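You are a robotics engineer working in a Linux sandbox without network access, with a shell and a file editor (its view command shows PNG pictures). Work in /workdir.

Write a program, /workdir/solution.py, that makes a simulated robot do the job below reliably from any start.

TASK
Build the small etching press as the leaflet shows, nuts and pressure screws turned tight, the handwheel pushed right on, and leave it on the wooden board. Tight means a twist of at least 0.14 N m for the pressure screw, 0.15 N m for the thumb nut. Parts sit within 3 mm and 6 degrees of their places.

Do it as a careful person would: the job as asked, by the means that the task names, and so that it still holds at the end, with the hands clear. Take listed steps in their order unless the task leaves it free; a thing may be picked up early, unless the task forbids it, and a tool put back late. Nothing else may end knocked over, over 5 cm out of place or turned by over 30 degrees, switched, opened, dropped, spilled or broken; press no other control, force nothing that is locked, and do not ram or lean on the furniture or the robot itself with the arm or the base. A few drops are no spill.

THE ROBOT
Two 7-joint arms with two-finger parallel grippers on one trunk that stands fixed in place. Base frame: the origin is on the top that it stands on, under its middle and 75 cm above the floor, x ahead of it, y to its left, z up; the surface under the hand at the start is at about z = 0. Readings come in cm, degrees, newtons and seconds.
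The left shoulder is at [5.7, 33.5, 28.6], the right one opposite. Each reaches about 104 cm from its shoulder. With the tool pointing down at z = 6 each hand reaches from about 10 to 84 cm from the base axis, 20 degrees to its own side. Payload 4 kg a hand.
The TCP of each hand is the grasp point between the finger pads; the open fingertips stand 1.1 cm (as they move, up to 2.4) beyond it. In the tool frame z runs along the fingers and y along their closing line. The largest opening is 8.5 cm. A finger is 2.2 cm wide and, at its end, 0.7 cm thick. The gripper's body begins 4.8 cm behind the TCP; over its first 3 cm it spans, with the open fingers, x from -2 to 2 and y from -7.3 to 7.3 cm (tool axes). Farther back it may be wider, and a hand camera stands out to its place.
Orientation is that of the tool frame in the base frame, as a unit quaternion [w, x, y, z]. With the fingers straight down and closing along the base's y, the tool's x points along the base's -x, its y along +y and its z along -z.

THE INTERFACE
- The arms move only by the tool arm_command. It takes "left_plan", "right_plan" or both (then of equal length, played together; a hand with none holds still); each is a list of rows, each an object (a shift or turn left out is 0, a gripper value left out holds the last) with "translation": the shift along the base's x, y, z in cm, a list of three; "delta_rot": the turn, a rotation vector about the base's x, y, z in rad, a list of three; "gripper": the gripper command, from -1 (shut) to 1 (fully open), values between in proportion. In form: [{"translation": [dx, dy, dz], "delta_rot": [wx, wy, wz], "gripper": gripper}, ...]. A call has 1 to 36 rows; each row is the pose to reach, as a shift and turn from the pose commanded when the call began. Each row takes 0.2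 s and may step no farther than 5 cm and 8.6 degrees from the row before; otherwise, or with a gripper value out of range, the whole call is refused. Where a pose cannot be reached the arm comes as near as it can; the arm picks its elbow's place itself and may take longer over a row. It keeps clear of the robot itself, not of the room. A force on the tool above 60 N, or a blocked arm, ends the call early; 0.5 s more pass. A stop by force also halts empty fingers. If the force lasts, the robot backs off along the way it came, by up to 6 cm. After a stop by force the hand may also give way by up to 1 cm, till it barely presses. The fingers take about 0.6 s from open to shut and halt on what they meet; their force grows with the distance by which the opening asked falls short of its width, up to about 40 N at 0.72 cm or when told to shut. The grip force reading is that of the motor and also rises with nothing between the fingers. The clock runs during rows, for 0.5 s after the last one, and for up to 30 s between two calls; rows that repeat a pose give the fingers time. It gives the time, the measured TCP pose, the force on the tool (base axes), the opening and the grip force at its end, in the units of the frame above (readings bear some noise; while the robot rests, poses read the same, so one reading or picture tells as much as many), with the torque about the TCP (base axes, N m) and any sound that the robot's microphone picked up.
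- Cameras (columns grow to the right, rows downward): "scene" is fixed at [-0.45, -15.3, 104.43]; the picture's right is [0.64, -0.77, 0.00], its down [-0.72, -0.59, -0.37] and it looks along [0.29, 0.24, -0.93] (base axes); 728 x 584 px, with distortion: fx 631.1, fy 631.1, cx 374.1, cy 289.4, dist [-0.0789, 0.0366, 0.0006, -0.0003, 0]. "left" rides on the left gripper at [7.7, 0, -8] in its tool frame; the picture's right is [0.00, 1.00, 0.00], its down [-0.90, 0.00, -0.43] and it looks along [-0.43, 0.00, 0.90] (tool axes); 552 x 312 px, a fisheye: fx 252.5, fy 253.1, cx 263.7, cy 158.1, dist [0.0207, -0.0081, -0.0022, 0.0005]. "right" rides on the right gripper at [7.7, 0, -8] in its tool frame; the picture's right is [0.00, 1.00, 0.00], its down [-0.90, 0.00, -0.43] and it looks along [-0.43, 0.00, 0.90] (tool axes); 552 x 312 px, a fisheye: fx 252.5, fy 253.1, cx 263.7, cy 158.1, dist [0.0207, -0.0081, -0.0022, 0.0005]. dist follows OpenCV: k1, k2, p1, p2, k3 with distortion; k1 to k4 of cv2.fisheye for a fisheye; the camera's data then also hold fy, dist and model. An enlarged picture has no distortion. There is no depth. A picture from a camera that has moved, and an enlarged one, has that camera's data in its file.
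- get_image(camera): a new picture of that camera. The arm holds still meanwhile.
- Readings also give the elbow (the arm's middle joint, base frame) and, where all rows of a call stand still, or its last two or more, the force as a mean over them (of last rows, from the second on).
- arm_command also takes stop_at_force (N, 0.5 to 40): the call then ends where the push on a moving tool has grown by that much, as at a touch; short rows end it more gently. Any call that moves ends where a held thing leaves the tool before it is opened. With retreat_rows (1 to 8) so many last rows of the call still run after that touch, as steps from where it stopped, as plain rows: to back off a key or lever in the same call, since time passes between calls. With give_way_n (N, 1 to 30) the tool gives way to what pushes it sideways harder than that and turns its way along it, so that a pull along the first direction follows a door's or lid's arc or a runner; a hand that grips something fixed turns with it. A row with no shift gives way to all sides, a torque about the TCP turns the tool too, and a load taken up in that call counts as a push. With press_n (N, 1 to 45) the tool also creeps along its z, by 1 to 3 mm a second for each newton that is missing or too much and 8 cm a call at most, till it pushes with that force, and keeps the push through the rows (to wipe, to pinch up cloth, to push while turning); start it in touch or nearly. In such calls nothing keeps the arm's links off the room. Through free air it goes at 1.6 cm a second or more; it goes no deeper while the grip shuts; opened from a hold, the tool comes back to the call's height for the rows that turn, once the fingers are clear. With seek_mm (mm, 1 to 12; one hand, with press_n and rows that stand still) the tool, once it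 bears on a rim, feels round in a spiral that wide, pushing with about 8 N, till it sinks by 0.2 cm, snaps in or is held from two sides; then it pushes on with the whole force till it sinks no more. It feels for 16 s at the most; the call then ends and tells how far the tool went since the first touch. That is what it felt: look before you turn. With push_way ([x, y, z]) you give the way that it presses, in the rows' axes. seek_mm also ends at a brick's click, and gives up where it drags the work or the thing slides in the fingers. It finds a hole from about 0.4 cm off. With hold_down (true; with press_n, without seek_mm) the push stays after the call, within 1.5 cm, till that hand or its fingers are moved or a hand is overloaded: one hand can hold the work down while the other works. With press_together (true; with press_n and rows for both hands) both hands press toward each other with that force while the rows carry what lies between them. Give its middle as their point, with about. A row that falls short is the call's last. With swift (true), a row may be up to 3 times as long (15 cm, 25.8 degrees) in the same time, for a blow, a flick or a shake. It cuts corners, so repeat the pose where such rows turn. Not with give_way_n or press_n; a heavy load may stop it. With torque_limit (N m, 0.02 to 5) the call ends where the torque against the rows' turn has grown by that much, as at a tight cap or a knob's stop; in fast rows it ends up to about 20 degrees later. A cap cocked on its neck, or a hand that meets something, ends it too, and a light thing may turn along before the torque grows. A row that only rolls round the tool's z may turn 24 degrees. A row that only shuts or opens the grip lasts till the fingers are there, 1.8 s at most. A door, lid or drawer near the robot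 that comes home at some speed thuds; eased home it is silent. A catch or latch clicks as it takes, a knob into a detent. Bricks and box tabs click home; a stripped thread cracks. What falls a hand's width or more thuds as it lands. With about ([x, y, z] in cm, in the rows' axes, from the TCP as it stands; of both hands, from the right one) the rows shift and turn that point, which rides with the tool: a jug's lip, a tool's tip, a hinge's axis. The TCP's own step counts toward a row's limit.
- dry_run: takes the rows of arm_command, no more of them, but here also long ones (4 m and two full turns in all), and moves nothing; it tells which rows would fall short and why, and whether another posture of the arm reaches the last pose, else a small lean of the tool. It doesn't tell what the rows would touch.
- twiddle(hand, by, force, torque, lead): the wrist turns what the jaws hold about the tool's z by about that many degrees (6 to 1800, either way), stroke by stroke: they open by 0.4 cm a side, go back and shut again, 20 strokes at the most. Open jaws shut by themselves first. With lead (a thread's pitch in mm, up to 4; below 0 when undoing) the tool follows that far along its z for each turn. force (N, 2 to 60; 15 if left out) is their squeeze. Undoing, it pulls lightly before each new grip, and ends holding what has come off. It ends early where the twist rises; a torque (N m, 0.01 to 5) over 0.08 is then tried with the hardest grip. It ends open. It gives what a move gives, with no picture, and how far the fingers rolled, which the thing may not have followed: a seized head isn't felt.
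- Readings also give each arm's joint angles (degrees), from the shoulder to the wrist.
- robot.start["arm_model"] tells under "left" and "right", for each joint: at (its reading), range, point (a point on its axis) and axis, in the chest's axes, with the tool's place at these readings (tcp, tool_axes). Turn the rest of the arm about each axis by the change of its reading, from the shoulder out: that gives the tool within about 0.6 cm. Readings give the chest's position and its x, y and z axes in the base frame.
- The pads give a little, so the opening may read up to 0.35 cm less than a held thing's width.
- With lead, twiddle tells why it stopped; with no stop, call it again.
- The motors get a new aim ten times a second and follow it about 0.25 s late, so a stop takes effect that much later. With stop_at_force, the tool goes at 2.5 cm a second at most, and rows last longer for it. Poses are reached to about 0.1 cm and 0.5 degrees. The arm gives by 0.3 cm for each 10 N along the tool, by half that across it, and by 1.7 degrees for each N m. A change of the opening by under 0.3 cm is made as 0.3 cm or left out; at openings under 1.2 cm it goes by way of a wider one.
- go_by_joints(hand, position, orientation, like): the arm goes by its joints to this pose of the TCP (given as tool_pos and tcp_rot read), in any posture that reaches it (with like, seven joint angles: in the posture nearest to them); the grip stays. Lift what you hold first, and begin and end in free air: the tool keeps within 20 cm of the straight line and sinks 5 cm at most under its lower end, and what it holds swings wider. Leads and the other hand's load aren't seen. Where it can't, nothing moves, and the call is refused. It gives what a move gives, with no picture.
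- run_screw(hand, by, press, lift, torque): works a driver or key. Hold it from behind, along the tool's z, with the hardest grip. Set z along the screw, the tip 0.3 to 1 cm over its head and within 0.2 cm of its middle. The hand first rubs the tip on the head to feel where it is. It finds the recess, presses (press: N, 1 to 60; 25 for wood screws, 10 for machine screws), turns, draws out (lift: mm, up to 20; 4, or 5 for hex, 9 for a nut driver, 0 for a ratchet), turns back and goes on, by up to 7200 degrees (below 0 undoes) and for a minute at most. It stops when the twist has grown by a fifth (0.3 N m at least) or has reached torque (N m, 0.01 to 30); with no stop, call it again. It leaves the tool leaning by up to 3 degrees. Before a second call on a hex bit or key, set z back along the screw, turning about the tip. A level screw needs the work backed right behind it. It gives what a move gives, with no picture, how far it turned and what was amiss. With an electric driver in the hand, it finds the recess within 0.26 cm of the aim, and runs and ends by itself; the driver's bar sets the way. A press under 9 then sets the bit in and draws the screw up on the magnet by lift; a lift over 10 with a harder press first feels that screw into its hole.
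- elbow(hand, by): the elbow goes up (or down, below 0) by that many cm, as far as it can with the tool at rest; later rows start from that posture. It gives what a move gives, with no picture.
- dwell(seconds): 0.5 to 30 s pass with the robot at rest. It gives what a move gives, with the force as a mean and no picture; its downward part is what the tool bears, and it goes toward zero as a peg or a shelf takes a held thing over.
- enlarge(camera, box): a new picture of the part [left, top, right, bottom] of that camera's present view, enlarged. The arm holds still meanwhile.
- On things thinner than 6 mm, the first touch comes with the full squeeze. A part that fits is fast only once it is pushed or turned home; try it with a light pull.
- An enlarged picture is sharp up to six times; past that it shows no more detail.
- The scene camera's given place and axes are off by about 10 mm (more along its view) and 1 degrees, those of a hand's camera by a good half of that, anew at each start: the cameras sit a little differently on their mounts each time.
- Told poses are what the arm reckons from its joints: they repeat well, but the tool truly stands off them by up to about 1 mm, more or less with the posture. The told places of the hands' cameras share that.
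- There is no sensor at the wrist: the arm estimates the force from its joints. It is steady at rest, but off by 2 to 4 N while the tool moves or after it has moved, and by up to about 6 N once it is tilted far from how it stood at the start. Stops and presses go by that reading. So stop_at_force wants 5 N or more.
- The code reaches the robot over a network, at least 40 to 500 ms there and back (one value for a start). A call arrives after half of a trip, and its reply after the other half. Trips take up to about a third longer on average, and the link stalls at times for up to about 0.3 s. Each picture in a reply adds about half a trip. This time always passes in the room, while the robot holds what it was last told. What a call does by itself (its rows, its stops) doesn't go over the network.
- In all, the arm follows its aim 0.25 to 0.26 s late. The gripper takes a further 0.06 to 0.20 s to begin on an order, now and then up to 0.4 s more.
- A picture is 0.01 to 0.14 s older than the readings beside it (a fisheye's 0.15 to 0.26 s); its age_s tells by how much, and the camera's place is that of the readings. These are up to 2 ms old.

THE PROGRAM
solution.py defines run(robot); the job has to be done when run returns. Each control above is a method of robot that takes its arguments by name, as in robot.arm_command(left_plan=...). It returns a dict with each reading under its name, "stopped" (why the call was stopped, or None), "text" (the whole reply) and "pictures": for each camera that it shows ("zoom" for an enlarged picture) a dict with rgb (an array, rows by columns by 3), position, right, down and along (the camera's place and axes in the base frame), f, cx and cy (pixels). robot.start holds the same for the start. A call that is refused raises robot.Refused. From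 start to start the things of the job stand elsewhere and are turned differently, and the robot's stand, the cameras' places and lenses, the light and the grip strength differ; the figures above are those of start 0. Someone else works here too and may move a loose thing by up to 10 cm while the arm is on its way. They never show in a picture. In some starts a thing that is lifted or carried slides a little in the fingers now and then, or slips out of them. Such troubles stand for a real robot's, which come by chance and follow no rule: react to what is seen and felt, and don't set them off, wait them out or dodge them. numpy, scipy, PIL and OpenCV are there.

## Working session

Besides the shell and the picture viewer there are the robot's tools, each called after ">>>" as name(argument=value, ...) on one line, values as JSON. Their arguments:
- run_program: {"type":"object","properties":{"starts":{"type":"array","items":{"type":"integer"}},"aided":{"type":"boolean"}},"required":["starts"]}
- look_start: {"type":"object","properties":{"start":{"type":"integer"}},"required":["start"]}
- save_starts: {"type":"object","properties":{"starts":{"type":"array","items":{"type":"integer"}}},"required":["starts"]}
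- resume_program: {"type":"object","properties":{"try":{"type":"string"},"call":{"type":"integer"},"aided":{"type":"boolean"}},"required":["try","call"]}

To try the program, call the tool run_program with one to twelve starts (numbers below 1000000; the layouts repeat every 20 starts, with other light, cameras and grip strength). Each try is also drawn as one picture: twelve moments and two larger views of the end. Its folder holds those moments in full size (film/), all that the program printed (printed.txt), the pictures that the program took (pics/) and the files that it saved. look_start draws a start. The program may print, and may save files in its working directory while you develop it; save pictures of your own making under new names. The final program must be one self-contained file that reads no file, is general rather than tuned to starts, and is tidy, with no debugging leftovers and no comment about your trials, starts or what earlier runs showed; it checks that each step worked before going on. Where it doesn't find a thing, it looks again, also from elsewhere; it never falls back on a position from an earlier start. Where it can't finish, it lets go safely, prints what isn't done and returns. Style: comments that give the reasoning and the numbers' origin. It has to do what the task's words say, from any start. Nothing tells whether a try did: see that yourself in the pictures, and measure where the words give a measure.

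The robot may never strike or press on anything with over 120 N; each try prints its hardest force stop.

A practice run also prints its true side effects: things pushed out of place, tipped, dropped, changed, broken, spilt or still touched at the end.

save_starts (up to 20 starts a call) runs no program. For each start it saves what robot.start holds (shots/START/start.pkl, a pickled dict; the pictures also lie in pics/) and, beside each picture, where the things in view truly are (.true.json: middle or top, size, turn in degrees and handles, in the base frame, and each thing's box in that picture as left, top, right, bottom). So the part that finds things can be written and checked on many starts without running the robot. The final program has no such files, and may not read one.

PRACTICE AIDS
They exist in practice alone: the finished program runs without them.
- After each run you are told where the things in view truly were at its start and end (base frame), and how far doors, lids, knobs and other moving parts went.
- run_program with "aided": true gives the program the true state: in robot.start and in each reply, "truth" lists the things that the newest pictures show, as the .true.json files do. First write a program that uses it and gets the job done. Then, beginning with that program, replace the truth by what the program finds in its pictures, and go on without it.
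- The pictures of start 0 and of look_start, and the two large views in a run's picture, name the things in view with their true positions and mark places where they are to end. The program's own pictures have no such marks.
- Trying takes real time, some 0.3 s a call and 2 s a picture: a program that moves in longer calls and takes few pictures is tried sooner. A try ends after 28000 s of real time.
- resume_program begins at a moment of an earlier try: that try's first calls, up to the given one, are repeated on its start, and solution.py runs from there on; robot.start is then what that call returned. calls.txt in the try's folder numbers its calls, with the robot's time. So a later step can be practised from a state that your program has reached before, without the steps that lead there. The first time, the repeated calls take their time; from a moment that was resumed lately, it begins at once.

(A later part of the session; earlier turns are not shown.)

```bash
cd /workdir; sed -n 1,300p src/g_job.py
```

```text
# ----------------------------------------------------------------------------------------------
# The job
# ----------------------------------------------------------------------------------------------

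TWIST = 0.3  # N m: twice what is asked for, since the arm reckons a twist only to about 0.1
SLACK = 1.2  # cm: how much wider than a part the fingers come down round it


class Step:
    """A part's place, in the frame's axes. Going along way, the part meets a rim entry cm before
    its place and is let go of short cm before it, or up to early cm sooner if the hand has no room.
    Later it is set right if it is over play cm off. On a detour it may go on to settle otherwise."""

    def __init__(self, name, seat, entry, short=0.0, early=0.0, play=0.2, grips=None, pitch=0.0,
                 way=(0, 0, -1), settled=None):
        self.kind, self.seat, self.entry, self.short, self.early = KINDS[name], seat, entry, short, early
        self.grips, self.play, self.pitch = grips or self.kind.grips, play, pitch
        self.way, self.sideways = np.array(way, float), not way[2]
        self.part, self.tight = Part(self.kind, seat if settled is None else settled), not pitch
        self.spread = [.15, .15, .15, 1, 1, 5 if pitch else 1]

    def before(self, distance):
        return shift(*-distance * self.way) @ self.seat

    def lacking(self, pose):
        """How far a pose in the frame still lies before the place."""
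        return (self.seat - pose)[:3, 3] @ self.way


def leaflet():
    """The steps in the leaflet's order. Heights follow from the stack: slot floor 1.4, block 0.7
    under the journal, lower roller 2.6 + 1.4, bed 0.6, upper roller 1.8, cheeks 7.8, bridge 0.8.
    The threads are M6 and M8; they take hold about six turns before they are home."""
    sides = (5.5, -5.5)
    return ([Step('bearing block', shift(x, 0, 2.2), 6.4, early=3.5) for x in sides]
            + [Step('lower roller', shift(z=2.6), 5.7)]
            + [Step('guide roller', shift(0, y, 3.2), 1.7) for y in (-6.2, 6.2)]
            + [Step('bed', shift(z=4.0), 5.7, play=0.14), Step('upper roller', shift(z=6.4), 1.9, play=0.3)]
            + [Step('bearing block', shift(x, 0, 6.8) @ UPSIDE_DOWN, 1.8, 1.3, grips=[TOP_GRIP]) for x in sides]
            + [Step('bridge', shift(x, 0, 8.2), 1.9) for x in sides]
            + [Step('thumb nut', shift(x, y, 8.64), 1.06, 0.6, pitch=1.0) for x in sides for y in (2.7, -2.7)]
            + [Step('pressure screw', shift(x, 0, 7.7), 0.9, 0.75, pitch=1.25) for x in sides]
            + [Step('handwheel', shift(-7.7, 0, 6.4), 2.4, 1.2, way=(1, 0, 0))])


class Plan:
    """Which arm takes which part with which grip to a step's place, and how early it lets go.
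    take and put are the tool's poses at both ends; put_turn picks among the equal places."""

    def __init__(self, step, arm, grip, part, take, put, put_turn, short, cost):
        self.step, self.arm, self.grip, self.part = step, arm, grip, part
        self.take, self.put, self.put_turn, self.short, self.cost = take, put, put_turn, short, cost


class Job(Bench):
    def __init__(self, robot):
        super().__init__(robot)
        self.carried = None  # the plan of the part in the hand
        self.failed = []  # tool poses that were not got to; others are tried before them

    def prepare(self):
        self.wake()
        self.find_frame(self.arms[0])
        for arm in self.arms:
            if self.busy is not None:
                self.park(self.busy)
            self.busy = arm
            if not (self.calibrate(arm) or self.calibrate(arm)):
                raise GiveUp(f'the {arm.side} camera could not be set true')
        if not self.find_board(self.busy):
            raise GiveUp('the board is not to be seen')
        self.survey(*KINDS.values())
        self.holders = [(part.kind, part.pose @ inv(part.kind.stowed[0])) for part in self.loose if part.kind.holder]

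    # Choosing what to do

    def failures(self, tool):
        return sum(norm(tool - other) < 0.4 for other in self.failed)

    def takes(self, arm, grip, part):
        """The tool's poses in which it can take the part, each after its strain."""
        tools = [part.pose @ each @ grip.pose for each in part.kind.turns]
        strains = [self.strain(arm, tool, (grip.width, min(WIDEST, grip.width + SLACK)), self.obstacles(part), 0.05)
                   for tool in tools]
        return [(strain, tool) for strain, tool in zip(strains, tools) if strain is not None and self.failures(tool) < 2]

    def puts(self, arm, grip, step, part):
        """The tool's poses in which it can let go at the step's place, with what leads to them."""
        found = []
        for put_turn in step.kind.turns:
            def tool(distance):
                return self.frame @ step.before(distance) @ put_turn @ grip.pose

            if self.strain(arm, tool(step.entry + 1.2), (grip.width,), [], 0) is None:
                continue
            for short in step.short + np.arange(0, step.early + 0.1, 0.5):
                # A hand that leans in the frame gets more room, since it is judged less well.
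                strain = self.strain(arm, tool(short), (grip.width, min(WIDEST, grip.width + 0.8)),
                                     self.obstacles(part), 0.25 if step.early and grip.lean else 0.02)
                if strain is not None:
                    found.append((strain, tool(short), put_turn, short))
                    break
        return found

    def plan(self, step, parts):
        """The easiest way to bring one of these parts to the step's place, or None."""
        plans = []
        for arm, grip in itertools.product(self.arms, step.grips):
            puts = self.puts(arm, grip, step, parts[0]) if parts else []
            for part in parts if puts else []:
                for (strain, take), (more, put, put_turn, short) in itertools.product(self.takes(arm, grip, part), puts):
                    # Turning costs time, and swings a long part about.
                    cost = (strain + more + 0.7 * (arm is not self.busy)
                            + norm(turn_of(put @ inv(take))) / 1000 * (2 + step.kind.shape.radius)
                            + 2 * self.failures(take) + 2 * self.failures(put))
                    plans.append(Plan(step, arm, grip, part, take, put, put_turn, short, cost))
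        return min(plans, key=lambda plan: plan.cost, default=None)

    def places(self, part, in_holder):
        """Where the part can be laid down: in an empty holder, or on the freest spots of the board."""
        kind = part.kind
        if in_holder:
            return [pose @ each for other, pose in self.holders for each in (UPRIGHT, HALF_ROUND)
                    if other is kind and not self.taken(kind.shape, pose @ kind.stowed[0])]
        spots = apply(self.board, box(range(-11, 12), range(-35, 36), (0.5,)))
        gaps = np.min([shape.distance(apply(inv(pose), spots)) for shape, pose in self.obstacles(part)], axis=0)
        chosen = []
        for k in np.argsort(-gaps):
            if gaps[k] > kind.shape.radius + 0.5 and all(norm(spots[k] - spot) > 7 for spot in chosen):
                chosen.append(spots[k])
        return [shift(*spot[:2], BOARD) @ turn(z=yaw) for spot in chosen[:5] for yaw in range(0, 360, 30)]

    def layings(self, part, rest, in_holder):
        """The grips with which the part can be taken and laid down in this rest, best first; each
        with the part's pose when it is let go of, and when it has settled."""
        kind, found = part.kind, []
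        for grip in kind.pinches:
            held = settled = min((rest @ each for each in kind.turns), key=lambda pose: lean_of(pose @ grip.pose))
            if lean_of(held @ grip.pose) > 30 and not in_holder:
                # It falls the last 15 degrees by itself: a nut, the least steady, rights itself from 27.
                axis = np.cross((held @ grip.pose)[:3, 2], (0, 0, -1))
                held = grounded(kind.shape, turn(*15 * axis / (norm(axis) + 1e-9)) @ held)
            leans = [min(lean_of(part.pose @ each @ grip.pose) for each in kind.turns), lean_of(held @ grip.pose)]
            if max(leans) < MOST_LEAN and apply(held @ grip.pose, hand_shape(round(grip.width, 1)).corners)[:, 2].min() > 0.1:
                # The place to lay it down can be chosen, so the greater lean had better be there.
                found.append((leans[0] + leans[1] / 2 - 60 * grip.past, grip, held, settled))
        found.sort(key=lambda laying: laying[0])
        return (laying[1:] for laying in found if any(self.takes(arm, laying[1], part) for arm in self.arms))

    def detour(self, step, part, only_tipping=False):
        """A plan to lay a part down again that lies the wrong way up or in a tight place, or None.
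        Held with the hand leaning one way and let go with it leaning the other, it tips over by
        a quarter turn; so one that lies upside down takes two detours."""
        kind = part.kind

        def askew(pose):
            return round(kind.askew(pose, step.seat) / 90)

        def leads_on(plan):
            before, part.pose = part.pose, self.frame @ plan.step.part.pose
            onward = self.plan(step, [part]) or self.detour(step, part, only_tipping=True)
            part.pose = before
            return onward is not None

        for rest in sorted(kind.stowed * bool(kind.holder) + kind.rests, key=askew):
            if askew(rest) + only_tipping > askew(part.pose):
                break
            in_holder = bool(kind.holder) and rest is kind.stowed[0]
            entry = kind.holder.corners[:, 2].max() if in_holder else 0.5
            places = [inv(self.frame) @ place for place in self.places(part, in_holder)]
            for grip, held, settled in itertools.islice(self.layings(part, rest, in_holder), 12 if in_holder else 4):
                plans = [self.plan(Step(kind.name, place @ held, entry, grips=[grip], settled=place @ settled), [part])
                         for place in places]
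                for plan in sorted(filter(None, plans), key=lambda plan: plan.cost)[:4]:
                    if leads_on(plan):
                        return plan
        return None

    def choose(self, step):
        """The next plan toward the step: straight to its place if a part lies fit for that."""
        parts = sorted((part for part in self.loose if part.kind is step.kind),
                       key=lambda part: part.kind.askew(part.pose, step.seat))
        return self.plan(step, parts) or next(filter(None, (self.detour(step, part) for part in parts)), None)

    # Taking a part up

    def fetch(self, plan):
        """Looks closely at the plan's part and takes it up. Whether it is in the hand."""
        arm, part, grip = plan.arm, plan.part, plan.grip
        self.travel(arm, self.raised(arm, plan.take, 7), WIDEST)
        picture = arm.look(padded(part.shape, part.pose, 1.5))
        pose, _ = self.identify(part.kind, picture, part.pose[:3, 3], 1.5, part)
        if pose is None:
            log('gone', picture)
            self.phantoms.append(part.pose[:3, 3])
            self.survey(part.kind)
            return False
        log('take', picture, part.shape, pose)
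        part.pose = pose
        take = min((pose @ each @ grip.pose for each in part.kind.turns),
                   key=lambda tool: norm(turn_of(tool @ inv(plan.take))))
        # A part that lies otherwise than was thought needs a new plan.
        if norm(turn_of(take @ inv(plan.take))) > 15 or norm((take - plan.take)[:3, 3]) > 0.8:
            return False
        if not self.take(arm, take, grip, SLACK):
            return False
        self.loose.remove(part)
        self.carried, plan.take = plan, take
        arm.move(shift(z=3) @ arm.pose, step=1)
        return True

    def take(self, arm, tool, grip, slack):
        """Down round the part, with the fingers that much wider, and shut. Whether they have it."""
        opening = min(WIDEST, grip.width + slack)
        if not arm.move(shift(z=4) @ tool, opening) and arm.settle(shift(z=2.5) @ tool, 0.08):
            arm.move(tool, step=1, stop_at_force=10)
        if arm.pose[2, 3] > tool[2, 3] + 0.3:
            self.failed.append(tool)
        elif abs(arm.grip(0) - grip.width) < 0.25:
            st(arm, 'shut')
            arm.holding = grip.width
            return True
        st(arm, 'missed')
        arm.grip(opening)
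        arm.move(shift(z=4) @ arm.pose, step=1)
        return False

    def let_go(self, arm, width):
        """The fingers first stay close for a moment, so that a roller comes to rest between them."""
        for slack in (0.35, 0.8):
            arm.grip(min(WIDEST, width + slack))
        arm.move(shift(z=max(5, 14 - arm.pose[2, 3])) @ arm.pose, step=1.5)

    def put_back(self):
        """Sets the part in the hand down where it came from."""
        plan, self.carried = self.carried, None
        self.failed.append(plan.put)
        self.travel(plan.arm, shift(z=4) @ plan.take)
        plan.arm.move(plan.take, step=0.5, stop_at_force=8)
        self.let_go(plan.arm, plan.grip.width + 0.4)
        self.loose.append(plan.part)

    # Putting it in

    def in_hand(self, arm, shape, held):
        """The part's pose in the tool, or None. Between flat pads it can only slide along x and z
        and tip about y; the wheel may also roll."""
        picture = arm.look(padded(shape, arm.pose @ held, 1.0))
        pivot = arm.pose @ shift(z=tip_depth(arm.opening) - 0.5)

        def fitted(x, z, tip, reach):
            slid = nudged(pivot, [x, 0, z, 0, tip, 0]) @ inv(pivot) @ arm.pose @ held
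            return best_of(fit(shape, picture, slid @ turn(x=roll), [.2, .05, .2, 5 if shape is WHEEL else .5, 2, .5],
                               reach, self.things(), pivot) for roll in ((0, -8, 8) if shape is WHEEL else (0,)))

        # With a short reach the fit can't stray to the edges of things in the background.
        pose, match = best_of(fitted(x, 0, 0, reach) for x, reach in ((0, .3), (0, .1), (-.1, .1), (.1, .1)))
        if match < 0.85:
            slid, better = best_of(fitted(*slide, .3) for slide in itertools.product((0, -.4, .4), (0, .4, .8), (0, -8, 8)))
            pose, match = (slid, better) if better > match + 0.05 else (pose, match)
        log('held', picture, shape, pose, match, 'slid', inv(pivot) @ pose @ inv(arm.pose @ held) @ pivot)
        return inv(arm.pose) @ pose if match > 0.5 else None

    def aim(self, arm, step, screens):
        """The step's place as the camera sees it from here. The part in the hand is seen from the
        same spot, so what is wrong with the camera's place drops out."""
        if not self.track_frame(arm, screens):
            raise GiveUp('the frame is lost')
        if step.kind.shape is not SCREW:
            return self.frame
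        # A screw goes into the bridge's hole, and the bridge has 0.06 cm of play on its studs.
        bridge = min((part for part in self.built if part.shape is BRIDGE),
                     key=lambda part: norm(part.pose - step.seat))
        picture = arm.look(padded(BRIDGE, self.frame @ bridge.pose, 0.3))
        pose, match = fit(BRIDGE, picture, self.frame @ bridge.pose, [.05, .05, .01, .1, .1, .5], 0.15,
                          self.things(bridge)[1:] + screens)
        log('bridge', picture, BRIDGE, pose, match, inv(self.frame) @ pose)
        return pose @ inv(bridge.pose) if match > 0.6 else self.frame

    @contextlib.contextmanager
    def backed(self, arm):
        """The hub may take more force than the 22 N at which the press slides on the board. So the
        other hand's shut fingers stand against the far end of the shaft, 6.8 cm from the middle,
        leaning clear of the screw's knob. Gives the force with which the wheel may be pushed."""
        helper = self.other(arm)
        stop = self.frame @ Grip(0, (6.8 + 1.03, 0, 5.9), 180, -20).pose
        away = self.frame[:3, 0]
        if self.strain(helper, shift(*away) @ stop, (0,), self.obstacles(), 0.3) is None:
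            yield 20
            return
        self.reach(helper, shift(*away + (0, 0, 9)) @ stop, 0)
        helper.move(shift(*away) @ stop, step=1.5, stop_at_force=12)
        helper.move(shift(*-0.25 * away) @ stop, step=0.15, stop_at_force=6)
        st(helper, f'backed {(helper.pose - stop)[:3, 3]}')
        try:
            yield 35
        finally:
            st(helper, 'after')
            helper.move(shift(*away) @ stop, step=0.5)
            self.park(helper)
```

```bash
cd /workdir; sed -n 300,600p src/g_job.py; cat src/z_run.py; cat dev/log.py dev/x_7.py
```

```text
            self.park(helper)

    def insert(self, plan, in_frame):
        """Brings the part in till it is to be let go of. Whether it went in."""
        step, arm, held, frame = plan.step, plan.arm, inv(plan.grip.pose), self.frame

        def tool(distance):
            return frame @ step.before(distance) @ plan.put_turn @ inv(held)

        def lacking():
            return step.lacking(inv(frame) @ arm.pose @ held)

        def push(force):
            # A thread or a hub is only felt once the arm has given by about 0.4.
            end = plan.short - (0.4 if step.pitch or step.sideways else 0)
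            pace = dict(step=0.15 if step.pitch or step.sideways else 0.3, stop_at_force=force)
            arm.move(tool(end), **pace)
            st(arm, f'in {lacking():.2f}')
            # In by half its way, or by 0.35 cm, a part is past the rim that it could have met;
            # the shaft's tip tapers for 0.4 cm more.
            if lacking() > step.entry - min(0.35, (step.entry - plan.short) / 2) - 0.4 * step.sideways:
                arm.play([{}] * 3, press_n=8, seek_mm=2, push_way=list(way))
                arm.move(shift(*way * (lacking() - end)) @ arm.pose, **pace)
                st(arm, f'sought {lacking():.2f}')

        # Level with its shaft, the wheel would be hidden by the pressure screw's knob.
        hover = shift(z=5 if step.sideways else 0.3)
        self.travel(arm, hover @ tool(step.entry + 1.2))
        for _ in range(4):
            held, before = self.in_hand(arm, step.kind.shape, held), frame
            if held is None or norm(turn_of(held @ plan.grip.pose)) > 20:
                return False
            if in_frame:
                frame = self.aim(arm, step, [(step.kind.shape, arm.pose @ held)])
            if norm((frame - before)[:3, 3]) > 1:
                self.travel(arm, hover @ tool(step.entry + 1.2))
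                continue
            way = frame[:3, :3] @ step.way
            for distance in (0.9, 0.5):
                arm.move(tool(step.entry + distance))
            if not arm.settle(tool(step.entry + 0.2), 0.025, way):
                return False
            log('off', (arm.pose - tool(step.entry + 0.2))[:3, 3], turn_of(arm.pose @ inv(tool(0))))
            with self.backed(arm) if step.sideways else contextlib.nullcontext(8) as force:
                push(force)
            if lacking() < plan.short + (0.18 if step.pitch else 0.5 if step.sideways else 0.35):
                return True
            # A part that sticks fast would take the press along, so it is left to be pushed home.
            if arm.move(tool(step.entry + 1.2), step=0.4, stop_at_force=14) and lacking() < step.entry - 0.2:
                return True
            arm.move(hover @ tool(step.entry + 1.2))
        return False

    def press_down(self, arm, step):
        """An upper block drops the last bit by itself, and may hang on its journal; a bridge may jam
        on its studs. The shut fingers press it home, a little outward to miss the roller's barrel."""
        top = apply(self.frame, step.seat[:3, 3] * (1.05, 1, 1))
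        top[2] += step.kind.shape.bounds[:, 2].max() + tip_depth(0)
        tool = min((tool_pose(*top, yaw_of(self.frame) + yaw) for yaw in (90, -90)),
                   key=lambda tool: (arm.solve(tool) is None, norm(turn_of(tool @ inv(arm.pose)))))
        if norm(turn_of(tool @ inv(arm.pose))) > 30:
            self.travel(arm, shift(z=5) @ tool, 0)
        arm.move(shift(z=2.5) @ tool, 0)
        arm.move(shift(z=-0.5) @ tool, step=0.4, stop_at_force=10)
        st(arm, f'pressed {arm.pose[2, 3] - top[2]:.2f}')
        arm.move(shift(z=5) @ tool, step=1.5)

    def tighten(self, arm, step, lacking):
        """Turns a nut or screw down, two turns at a time. It is tight once it stands at its place
        and the hardest grip, or the twist allowed, turns it no further. Whether it got there."""
        facings = []
        for _ in range(14):
            # The flats repeat every 30 degrees, so it takes an odd number of 15 to see it follow.
            by = 15 + 30 * round(np.clip(lacking / step.pitch * 3600 - 60, 60, 690) / 30)
            rolled, tight = arm.twiddle(by, step.pitch, TWIST)
            lacking = max(0, lacking - rolled / 3600 * step.pitch)
            pose, match = self.measure(arm, step, (lacking, lacking + 0.25))
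            if match < 0.6:
                return False
            lacking = max(0, step.lacking(pose))
            facings.append(yaw_of(pose))
            stood = len(facings) > 1 and abs(wrap(facings[-1] - facings[-2], 30)) < 5
            st(arm, f'turned {by} {rolled} {tight} {lacking:.2f} {wrap(facings[-1], 30):.1f}')
            if stood and lacking < 0.12 and (tight or abs(wrap(rolled, 30)) > 10):
                return True
            # The strokes leave the hand a little askew.
            middle = apply(self.frame, (*pose[:2, 3], step.seat[2, 3] + lacking + step.grips[0].pose[2, 3]))
            arm.settle(tool_pose(*middle, yaw_of(arm.pose @ inv(DOWN))), 0.06)
        return False

    def find_flats(self, step):
        """Turns the wheel's place to suit the roller's hexagon: the hub has 4 degrees of play."""
        roller = next(part for part in self.built if part.shape is UPPER_ROLLER)
        arm, cameras = self.busy, []
        for _ in range(4):
            self.view(arm, HEX_END, self.frame @ roller.pose, roller, cameras)
            self.track_frame(arm)
            axle = self.frame @ roller.pose
            cameras.append(arm.pose @ arm.mount)
            picture = arm.look(padded(HEX_END, axle, 1))
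            pose, match = best_of(fit(HEX_END, picture, axle @ turn(x=angle), [.1, .1, .05, 10, .1, .1], 0.15,
                                      self.things(roller), axle @ shift(-8)) for angle in (0, -20, 20))
            log('hex', picture, HEX_END, pose, match, inv(self.frame) @ pose)
            if match > 0.75:
                phase = wrap(turn_of(inv(self.frame) @ pose)[0], 60)
                step.seat = step.part.pose = shift(*step.seat[:3, 3]) @ turn(x=phase)
                return
        raise GiveUp("the roller's hexagon is not to be seen")

    def push_on(self, arm, step, lacking):
        """The hand would meet the pressure screw's knob before the wheel is home. So the edges of
        the fingers, 6.4 cm apart, push its rim the rest of the way, up to a hard stop."""
        def tool(distance, grip):
            return self.frame @ shift(*step.before(distance)[:3, 3]) @ grip.pose

        grips = [Grip(6.4, (-.6 - 1.1, 0, -1), yaw, roll=roll) for yaw in (180, 0) for roll in (0, -20, 20)]
        strains = [[self.strain(arm, tool(distance, grip), (6.4,), self.obstacles(step.part), 0.1)
                    for distance in (0, lacking + 0.6)] for grip in grips]
        options = [(sum(pair) + norm(turn_of(tool(0, grip) @ inv(arm.pose))) / 100, k)
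                   for k, (grip, pair) in enumerate(zip(grips, strains)) if None not in pair]
        if not options:
            raise GiveUp('the handwheel is out of reach')
        grip = grips[min(options)[1]]
        self.travel(arm, shift(z=8) @ tool(lacking + 0.6, grip), 6.4)
        arm.move(tool(lacking + 0.6, grip), step=1, stop_at_force=10)
        with self.backed(arm) as force:
            arm.move(tool(-1.2, grip), step=0.15, stop_at_force=force)
            st(arm, f'pushed {(arm.pose - tool(0, grip))[:3, 3]}')
            arm.move(tool(lacking + 0.6, grip), step=1)
        arm.move(shift(z=8) @ arm.pose, step=2)

    # Checking it

    def measure(self, arm, step, distances):
        """The pose in the frame of the step's part, looked for at these distances before its
        place, and the share of its edges that match."""
        shape, seat = step.kind.shape, self.frame @ step.seat
        picture = arm.look(np.vstack([padded(shape, self.frame @ step.before(distance), 1.2) for distance in distances]))

        def fitted(guesses):
            return best_of(fit(shape, picture, guess, step.spread, 0.3, self.things(step.part),
                               shift(*guess[:3, 3]) @ turn(z=yaw_of(self.frame))) for guess in guesses)

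        # Nuts and screws may stand turned any way; their 12 flats repeat every 30 degrees.
        pose, match = fitted(self.frame @ step.before(distance) @ turn(z=angle) for distance in distances
                             for angle in ((0, 10, 20) if step.pitch else (0,)))
        if shape in (BED, GUIDE_ROLLER, UPPER_ROLLER):
            # These have room to roll or slide.
            found = scan(picture, shape, [shift(*-seat[:2, 3]) @ seat], seat[:3, 3], 3 if shape is BED else 1, 0.08)
            aside, better = fitted(guess for _, guess in found)
            pose, match = (aside, better) if better > match + 0.03 else (pose, match)
        log('measure', picture, shape, pose, match, inv(self.frame) @ pose @ inv(step.seat) @ shift(*step.seat[:3, 3]))
        return inv(self.frame) @ pose, match

    def locate(self, step, here):
        """The part's pose in the frame, or None. Where little of it shows, two views have to agree."""
        arm, cameras, doubtful = self.busy, [], []
        for attempt in range(4):
            if attempt or not here:
                self.view(arm, step.kind.shape, self.frame @ step.seat, step.part, cameras)
            elif arm.opening < WIDEST - 0.3:
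                arm.grip(WIDEST)
            cameras.append(arm.pose @ arm.mount)
            if self.track_frame(arm, [(step.kind.shape, self.frame @ step.seat)]):
                pose, match = self.measure(arm, step, np.arange(0, step.entry + 0.2, 0.4))
                if match > 0.65 or match > 0.5 and any(norm((pose - other)[:3, 3]) < 0.15 for other in doubtful):
                    return pose
                doubtful += [pose] * (match > 0.5)
        return None

    def reach_for(self, step, pose):
        """Grips a part that sits in the frame. Gives the grip and its pose on the part, or None."""
        options = [(strain + (arm is not self.busy), k, arm, each @ grip.pose, grip)
                   for k, (arm, each, grip) in enumerate(itertools.product(self.arms, step.kind.turns, step.grips))
                   for strain in [self.strain(arm, self.frame @ pose @ each @ grip.pose,
                                              (grip.width, min(WIDEST, grip.width + 0.8)), self.obstacles(step.part), 0.05)]
                   if strain is not None]
        if not options:
            return None
        _, _, arm, hold, grip = min(options)
        tool = self.frame @ pose @ hold
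        self.travel(arm, shift(z=max(5, 14 - tool[2, 3])) @ tool, min(WIDEST, grip.width + 0.8))
        return (grip, hold) if self.take(arm, tool, grip, 0.8) else None

    def set_right(self, step, pose):
        """Brings a part that is in the frame, but not quite at its place, the rest of the way."""
        lacking = step.lacking(pose)
        if step.kind.shape is WHEEL:
            self.push_on(self.busy, step, lacking)
        elif step.grips[0] is TOP_GRIP or step.kind.shape is BRIDGE:
            self.press_down(self.busy, step)
        else:
            # What is seen of a small tilt is mostly error, so the hand comes square to the frame.
            square = turn(z=yaw_of(pose)) if step.pitch else shift(*-step.seat[:3, 3]) @ step.seat
            gripped = self.reach_for(step, shift(*pose[:3, 3]) @ square)
            if gripped and step.pitch:
                step.tight = self.tighten(self.busy, step, max(0, lacking))
            elif gripped:
                self.busy.move(self.frame @ step.seat @ gripped[1], step=0.3, stop_at_force=12)
            if gripped:
                self.let_go(self.busy, gripped[0].width)

    def check(self, step, here=True):
        """Sees that the part sits at its place, and sets it right if it is a little off. Whether
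        it is in the frame at all."""
        for attempt in range(5):
            pose = self.locate(step, here and not step.sideways)
            if pose is None:
                return False
            # One view gives a height to about 0.1 cm and a tilt to about 1 degree.
            aside = norm(np.cross((pose - step.seat)[:3, 3], step.way))
            errors = aside - step.play, step.lacking(pose) - 0.17, (step.kind.askew(pose, step.seat) - 3.5) / 20
            if step.tight and max(errors) < (0.1 if attempt > 1 else 0):
                return True
            self.set_right(step, pose)
            here = True
        raise GiveUp(f'a {step.kind.name} does not go home')

    def attempt(self, step):
        """Moves one part, into the frame or on a detour. Whether the step is done."""
        plan = self.choose(step)
        if plan is None:
            self.failed = []
            self.survey(step.kind)
            return False
        log('plan', step.kind.name, plan.cost, plan.arm.side, plan.take @ inv(DOWN), plan.short, *(['DETOUR', self.frame @ plan.step.seat] * (plan.step is not step)))
        if not self.fetch(plan):
            return False
        if not self.insert(plan, plan.step is step):
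            self.put_back()
            return False
        self.carried = None
        if plan.step.pitch:
            step.tight = self.tighten(plan.arm, step, step.short)
        self.let_go(plan.arm, plan.grip.width)
        if plan.step is not step:
            self.loose.append(Part(step.kind, self.frame @ plan.step.part.pose))
            return False
        if plan.grip is TOP_GRIP:
            self.press_down(plan.arm, step)
        if self.check(step):
            return True
        self.survey(step.kind)
        return False

    def recover(self, step):
        """After a mishap: sets down what is still held, and looks where the parts are.
        Whether the step's part has fallen into its place."""
        arm = self.busy
        if self.carried and arm.grip(0) > 0.3:
            self.put_back()
        self.carried = None
        if norm((arm.pose - self.frame)[:2, 3]) < 12 and self.check(step, here=False):
            return True
        self.survey(step.kind)
        return False

    def do(self, step):
        if step.sideways:
            self.find_flats(step)
        troubled = False
        for _ in range(16):
            try:
                if self.recover(step) if troubled else self.attempt(step):
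                    self.built.append(step.part)
                    return
                troubled = False
            except (Mishap, self.robot.Refused) as mishap:
                st(self.busy, f'MISHAP {mishap}')
                print(f'{step.kind.name}: {mishap}; looking again')
                troubled = True
        raise GiveUp(f'a {step.kind.name} could not be put in')

    def build(self, steps):
        self.prepare()
        bed = next(step for step in steps if step.kind.shape is BED)
        for step in steps:
            st(self.busy, f'STEP {save_state(self, len(self.built))}')
            # The bed rolls at a touch until the first screw clamps it.
            if step.kind.shape is SCREW and self.built[-1].shape is NUT and not self.check(bed, here=False):
                raise GiveUp('the bed has left its place')
            self.do(step)
        if not self.check(bed, here=False) or self.level(self.frame[:3, 3]) != BOARD:
            raise GiveUp('the bed or the frame has left its place')

    def withdraw(self):
        """Sets down what is still held and takes the hands clear, as far as each of these goes."""
        if self.carried:
            with contextlib.suppress(Mishap, self.robot.Refused):
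                self.put_back()
        for arm in self.arms:
            with contextlib.suppress(Mishap, self.robot.Refused):
                if arm.pose[2, 3] < TRAVEL and arm.opening < WIDEST - 0.8:
                    self.let_go(arm, arm.opening)
                self.park(arm)
def run(robot):
    job, steps = Job(robot), leaflet()
    try:
        job.build(steps)
        print('The press is built.')
    except (GiveUp, Mishap, robot.Refused) as reason:
        left = ', '.join(step.kind.name for step in steps[len(job.built):])
        print(f'Not done: {reason}. Still to put in: {left or "nothing"}.')
    job.withdraw()

# ---- development only ----
import pickle, time as _time
from PIL import Image
np.set_printoptions(suppress=True, linewidth=170, precision=3)
_N = [0]
def overlay(picture, items):
    im = np.clip(picture.rgb, 0, 255).astype(np.uint8).copy()
    for shape, pose in items:
        _, px, _ = edges_in(picture, shape, inv(picture.pose) @ pose, [(picture.fingers, picture.tool)], 500)
        for u in px:
            cv2.circle(im, (int(u[0] * 16), int(u[1] * 16)), 10, (255, 0, 255), -1, cv2.LINE_AA, 4)
    return im
def pstr(p):
    return f'{np.round(p[:3,3],3)} {np.round(turn_of(p),2)}'
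def log(tag, *what):
    out, items, pic = [], [], None
    what = list(what)
    while what:
        w = what.pop(0)
        if isinstance(w, Picture): pic = w
        elif isinstance(w, Shape): items.append((w, what[0]))
        elif isinstance(w, np.ndarray) and w.shape == (4, 4): out.append(pstr(w))
        elif isinstance(w, float): out.append(f'{w:.3f}')
        else: out.append(str(w))
    if pic is not None:
        _N[0] += 1
        name = f'v{_N[0]:03d}_{tag.replace(" ", "_")}'
        Image.fromarray(overlay(pic, items)).save(name + '.jpg', quality=88)
        pickle.dump(dict(data=dict(rgb=pic.rgb, f=pic.focal, cx=pic.centre[0], cy=pic.centre[1]), pose=pic.pose, tool=pic.tool,
                         opening=pic.opening, poses=[p for _, p in items]), open(name + '.pkl', 'wb'))
        out.append('-> ' + name)
    note(f'[{_CALLS[0]}|{_CALLS[1]:.0f}s]', tag, *out)
def note(*a):
    with open('log.txt', 'a') as f: print(*a, file=f)
_CALLS = [0, 0.0]
_look = Arm.look
def _look2(self, *a, **k):
    p = _look(self, *a, **k); p.opening = self.opening; return p
Arm.look = _look2
_pinit = Picture.__init__
def _pinit2(self, data, pose):
    _pinit(self, data, pose); self.rgb = data['rgb']
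Picture.__init__ = _pinit2
class Spy:
    def __init__(s, r): s._r = r; s.start = r.start; s.Refused = r.Refused
    def __getattr__(s, n):
        f = getattr(s._r, n)
        def g(**k):
            _CALLS[0] += 1
            try: r = f(**k)
            except s.Refused as e:
                note('REFUSED', n, e); raise
            _CALLS[1] = r.get('time_s', _CALLS[1]) if isinstance(r, dict) else _CALLS[1]
            t = r.get('text', '')
            extra = [l for l in t.splitlines() if l.strip() and not l.startswith(('time_s', 'left_', 'right_', 'chest', 'left joints allow', 'right joints allow'))]
            if n not in ('enlarge', 'get_image') and extra: note(f'   <{_CALLS[0]} {n}>', ' | '.join(extra)[:600])
            return r
        return g
def st(arm, tag=''):
    r = arm.reply
    log(tag, arm.side, np.round(arm.pose[:3, 3], 2), np.round(turn_of(arm.pose @ inv(DOWN)), 2), 'F', arm.force, 'M', r[arm.side + '_moment'], 'w', arm.opening, r[arm.side + '_grasp_force'])
def save_state(job, k):
    pickle.dump(dict(k=k, mounts=[a.mount for a in job.arms], frame=job.frame, board=job.board, busy=job.busy.side,
        holders=[(k.name, p) for k, p in job.holders], loose=[(p.kind.name, p.pose) for p in job.loose], built=[(p.kind.name, p.pose) for p in job.built]), open(f'state{k}.pkl', 'wb'))
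    note(f'STATE {k} after call {_CALLS[0]}')
def load_state(job, path):
    d = pickle.load(open(path, 'rb'))
    for a, m in zip(job.arms, d['mounts']):
        a.mount = m
        if a.side == d['busy']: job.busy = a
    job.frame, job.board = d['frame'], d['board']
    job.loose = [Part(KINDS[n], p) for n, p in d['loose']]; job.built = [Part(KINDS[n], p) for n, p in d['built']]
    job.holders = [(KINDS[n], p) for n, p in d.get('holders', [])]
    if not job.holders:
        d0 = pickle.load(open(path[:path.rindex('state')] + 'state0.pkl', 'rb'))
        job.holders = [(KINDS[n], p @ inv(KINDS[n].stowed[0])) for n, p in d0['loose'] if KINDS[n].holder]
    return d['k']
class _Start:
    def __init__(s, r, n):
        s._r = r; s.Refused = r.Refused; s.start = pickle.load(open(f'/workdir/shots/{n}/start.pkl', 'rb'))
    def __getattr__(s, n): return getattr(s._r, n)
def resumed(robot, n, path):
    job = Job(Spy(_Start(robot, n))); k = load_state(job, path)
    r = job.robot.dwell(seconds=0.5)
    for a in job.arms: a.note(r)
    return job, k
_TRUTH = {}
def truth(job):
    r = job.robot.get_image(camera='scene')
    Image.fromarray(r['pictures']['scene']['rgb']).save(f'scene{_CALLS[0]}.jpg')
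    for t in r.get('truth') or []: note('   TRUTH', t['name'], t.get('centre', t.get('top')), t.get('yaw'), t.get('tilt'))
def run(robot):
    job = Job(Spy(robot)); steps = leaflet()
    try:
        job.build(steps)
        save_state(job, 18)
        print('done')
    except Exception as e:
        import traceback; note(traceback.format_exc()); print('FAILED', len(job.built), repr(e))
        truth(job)
    job.withdraw()
```

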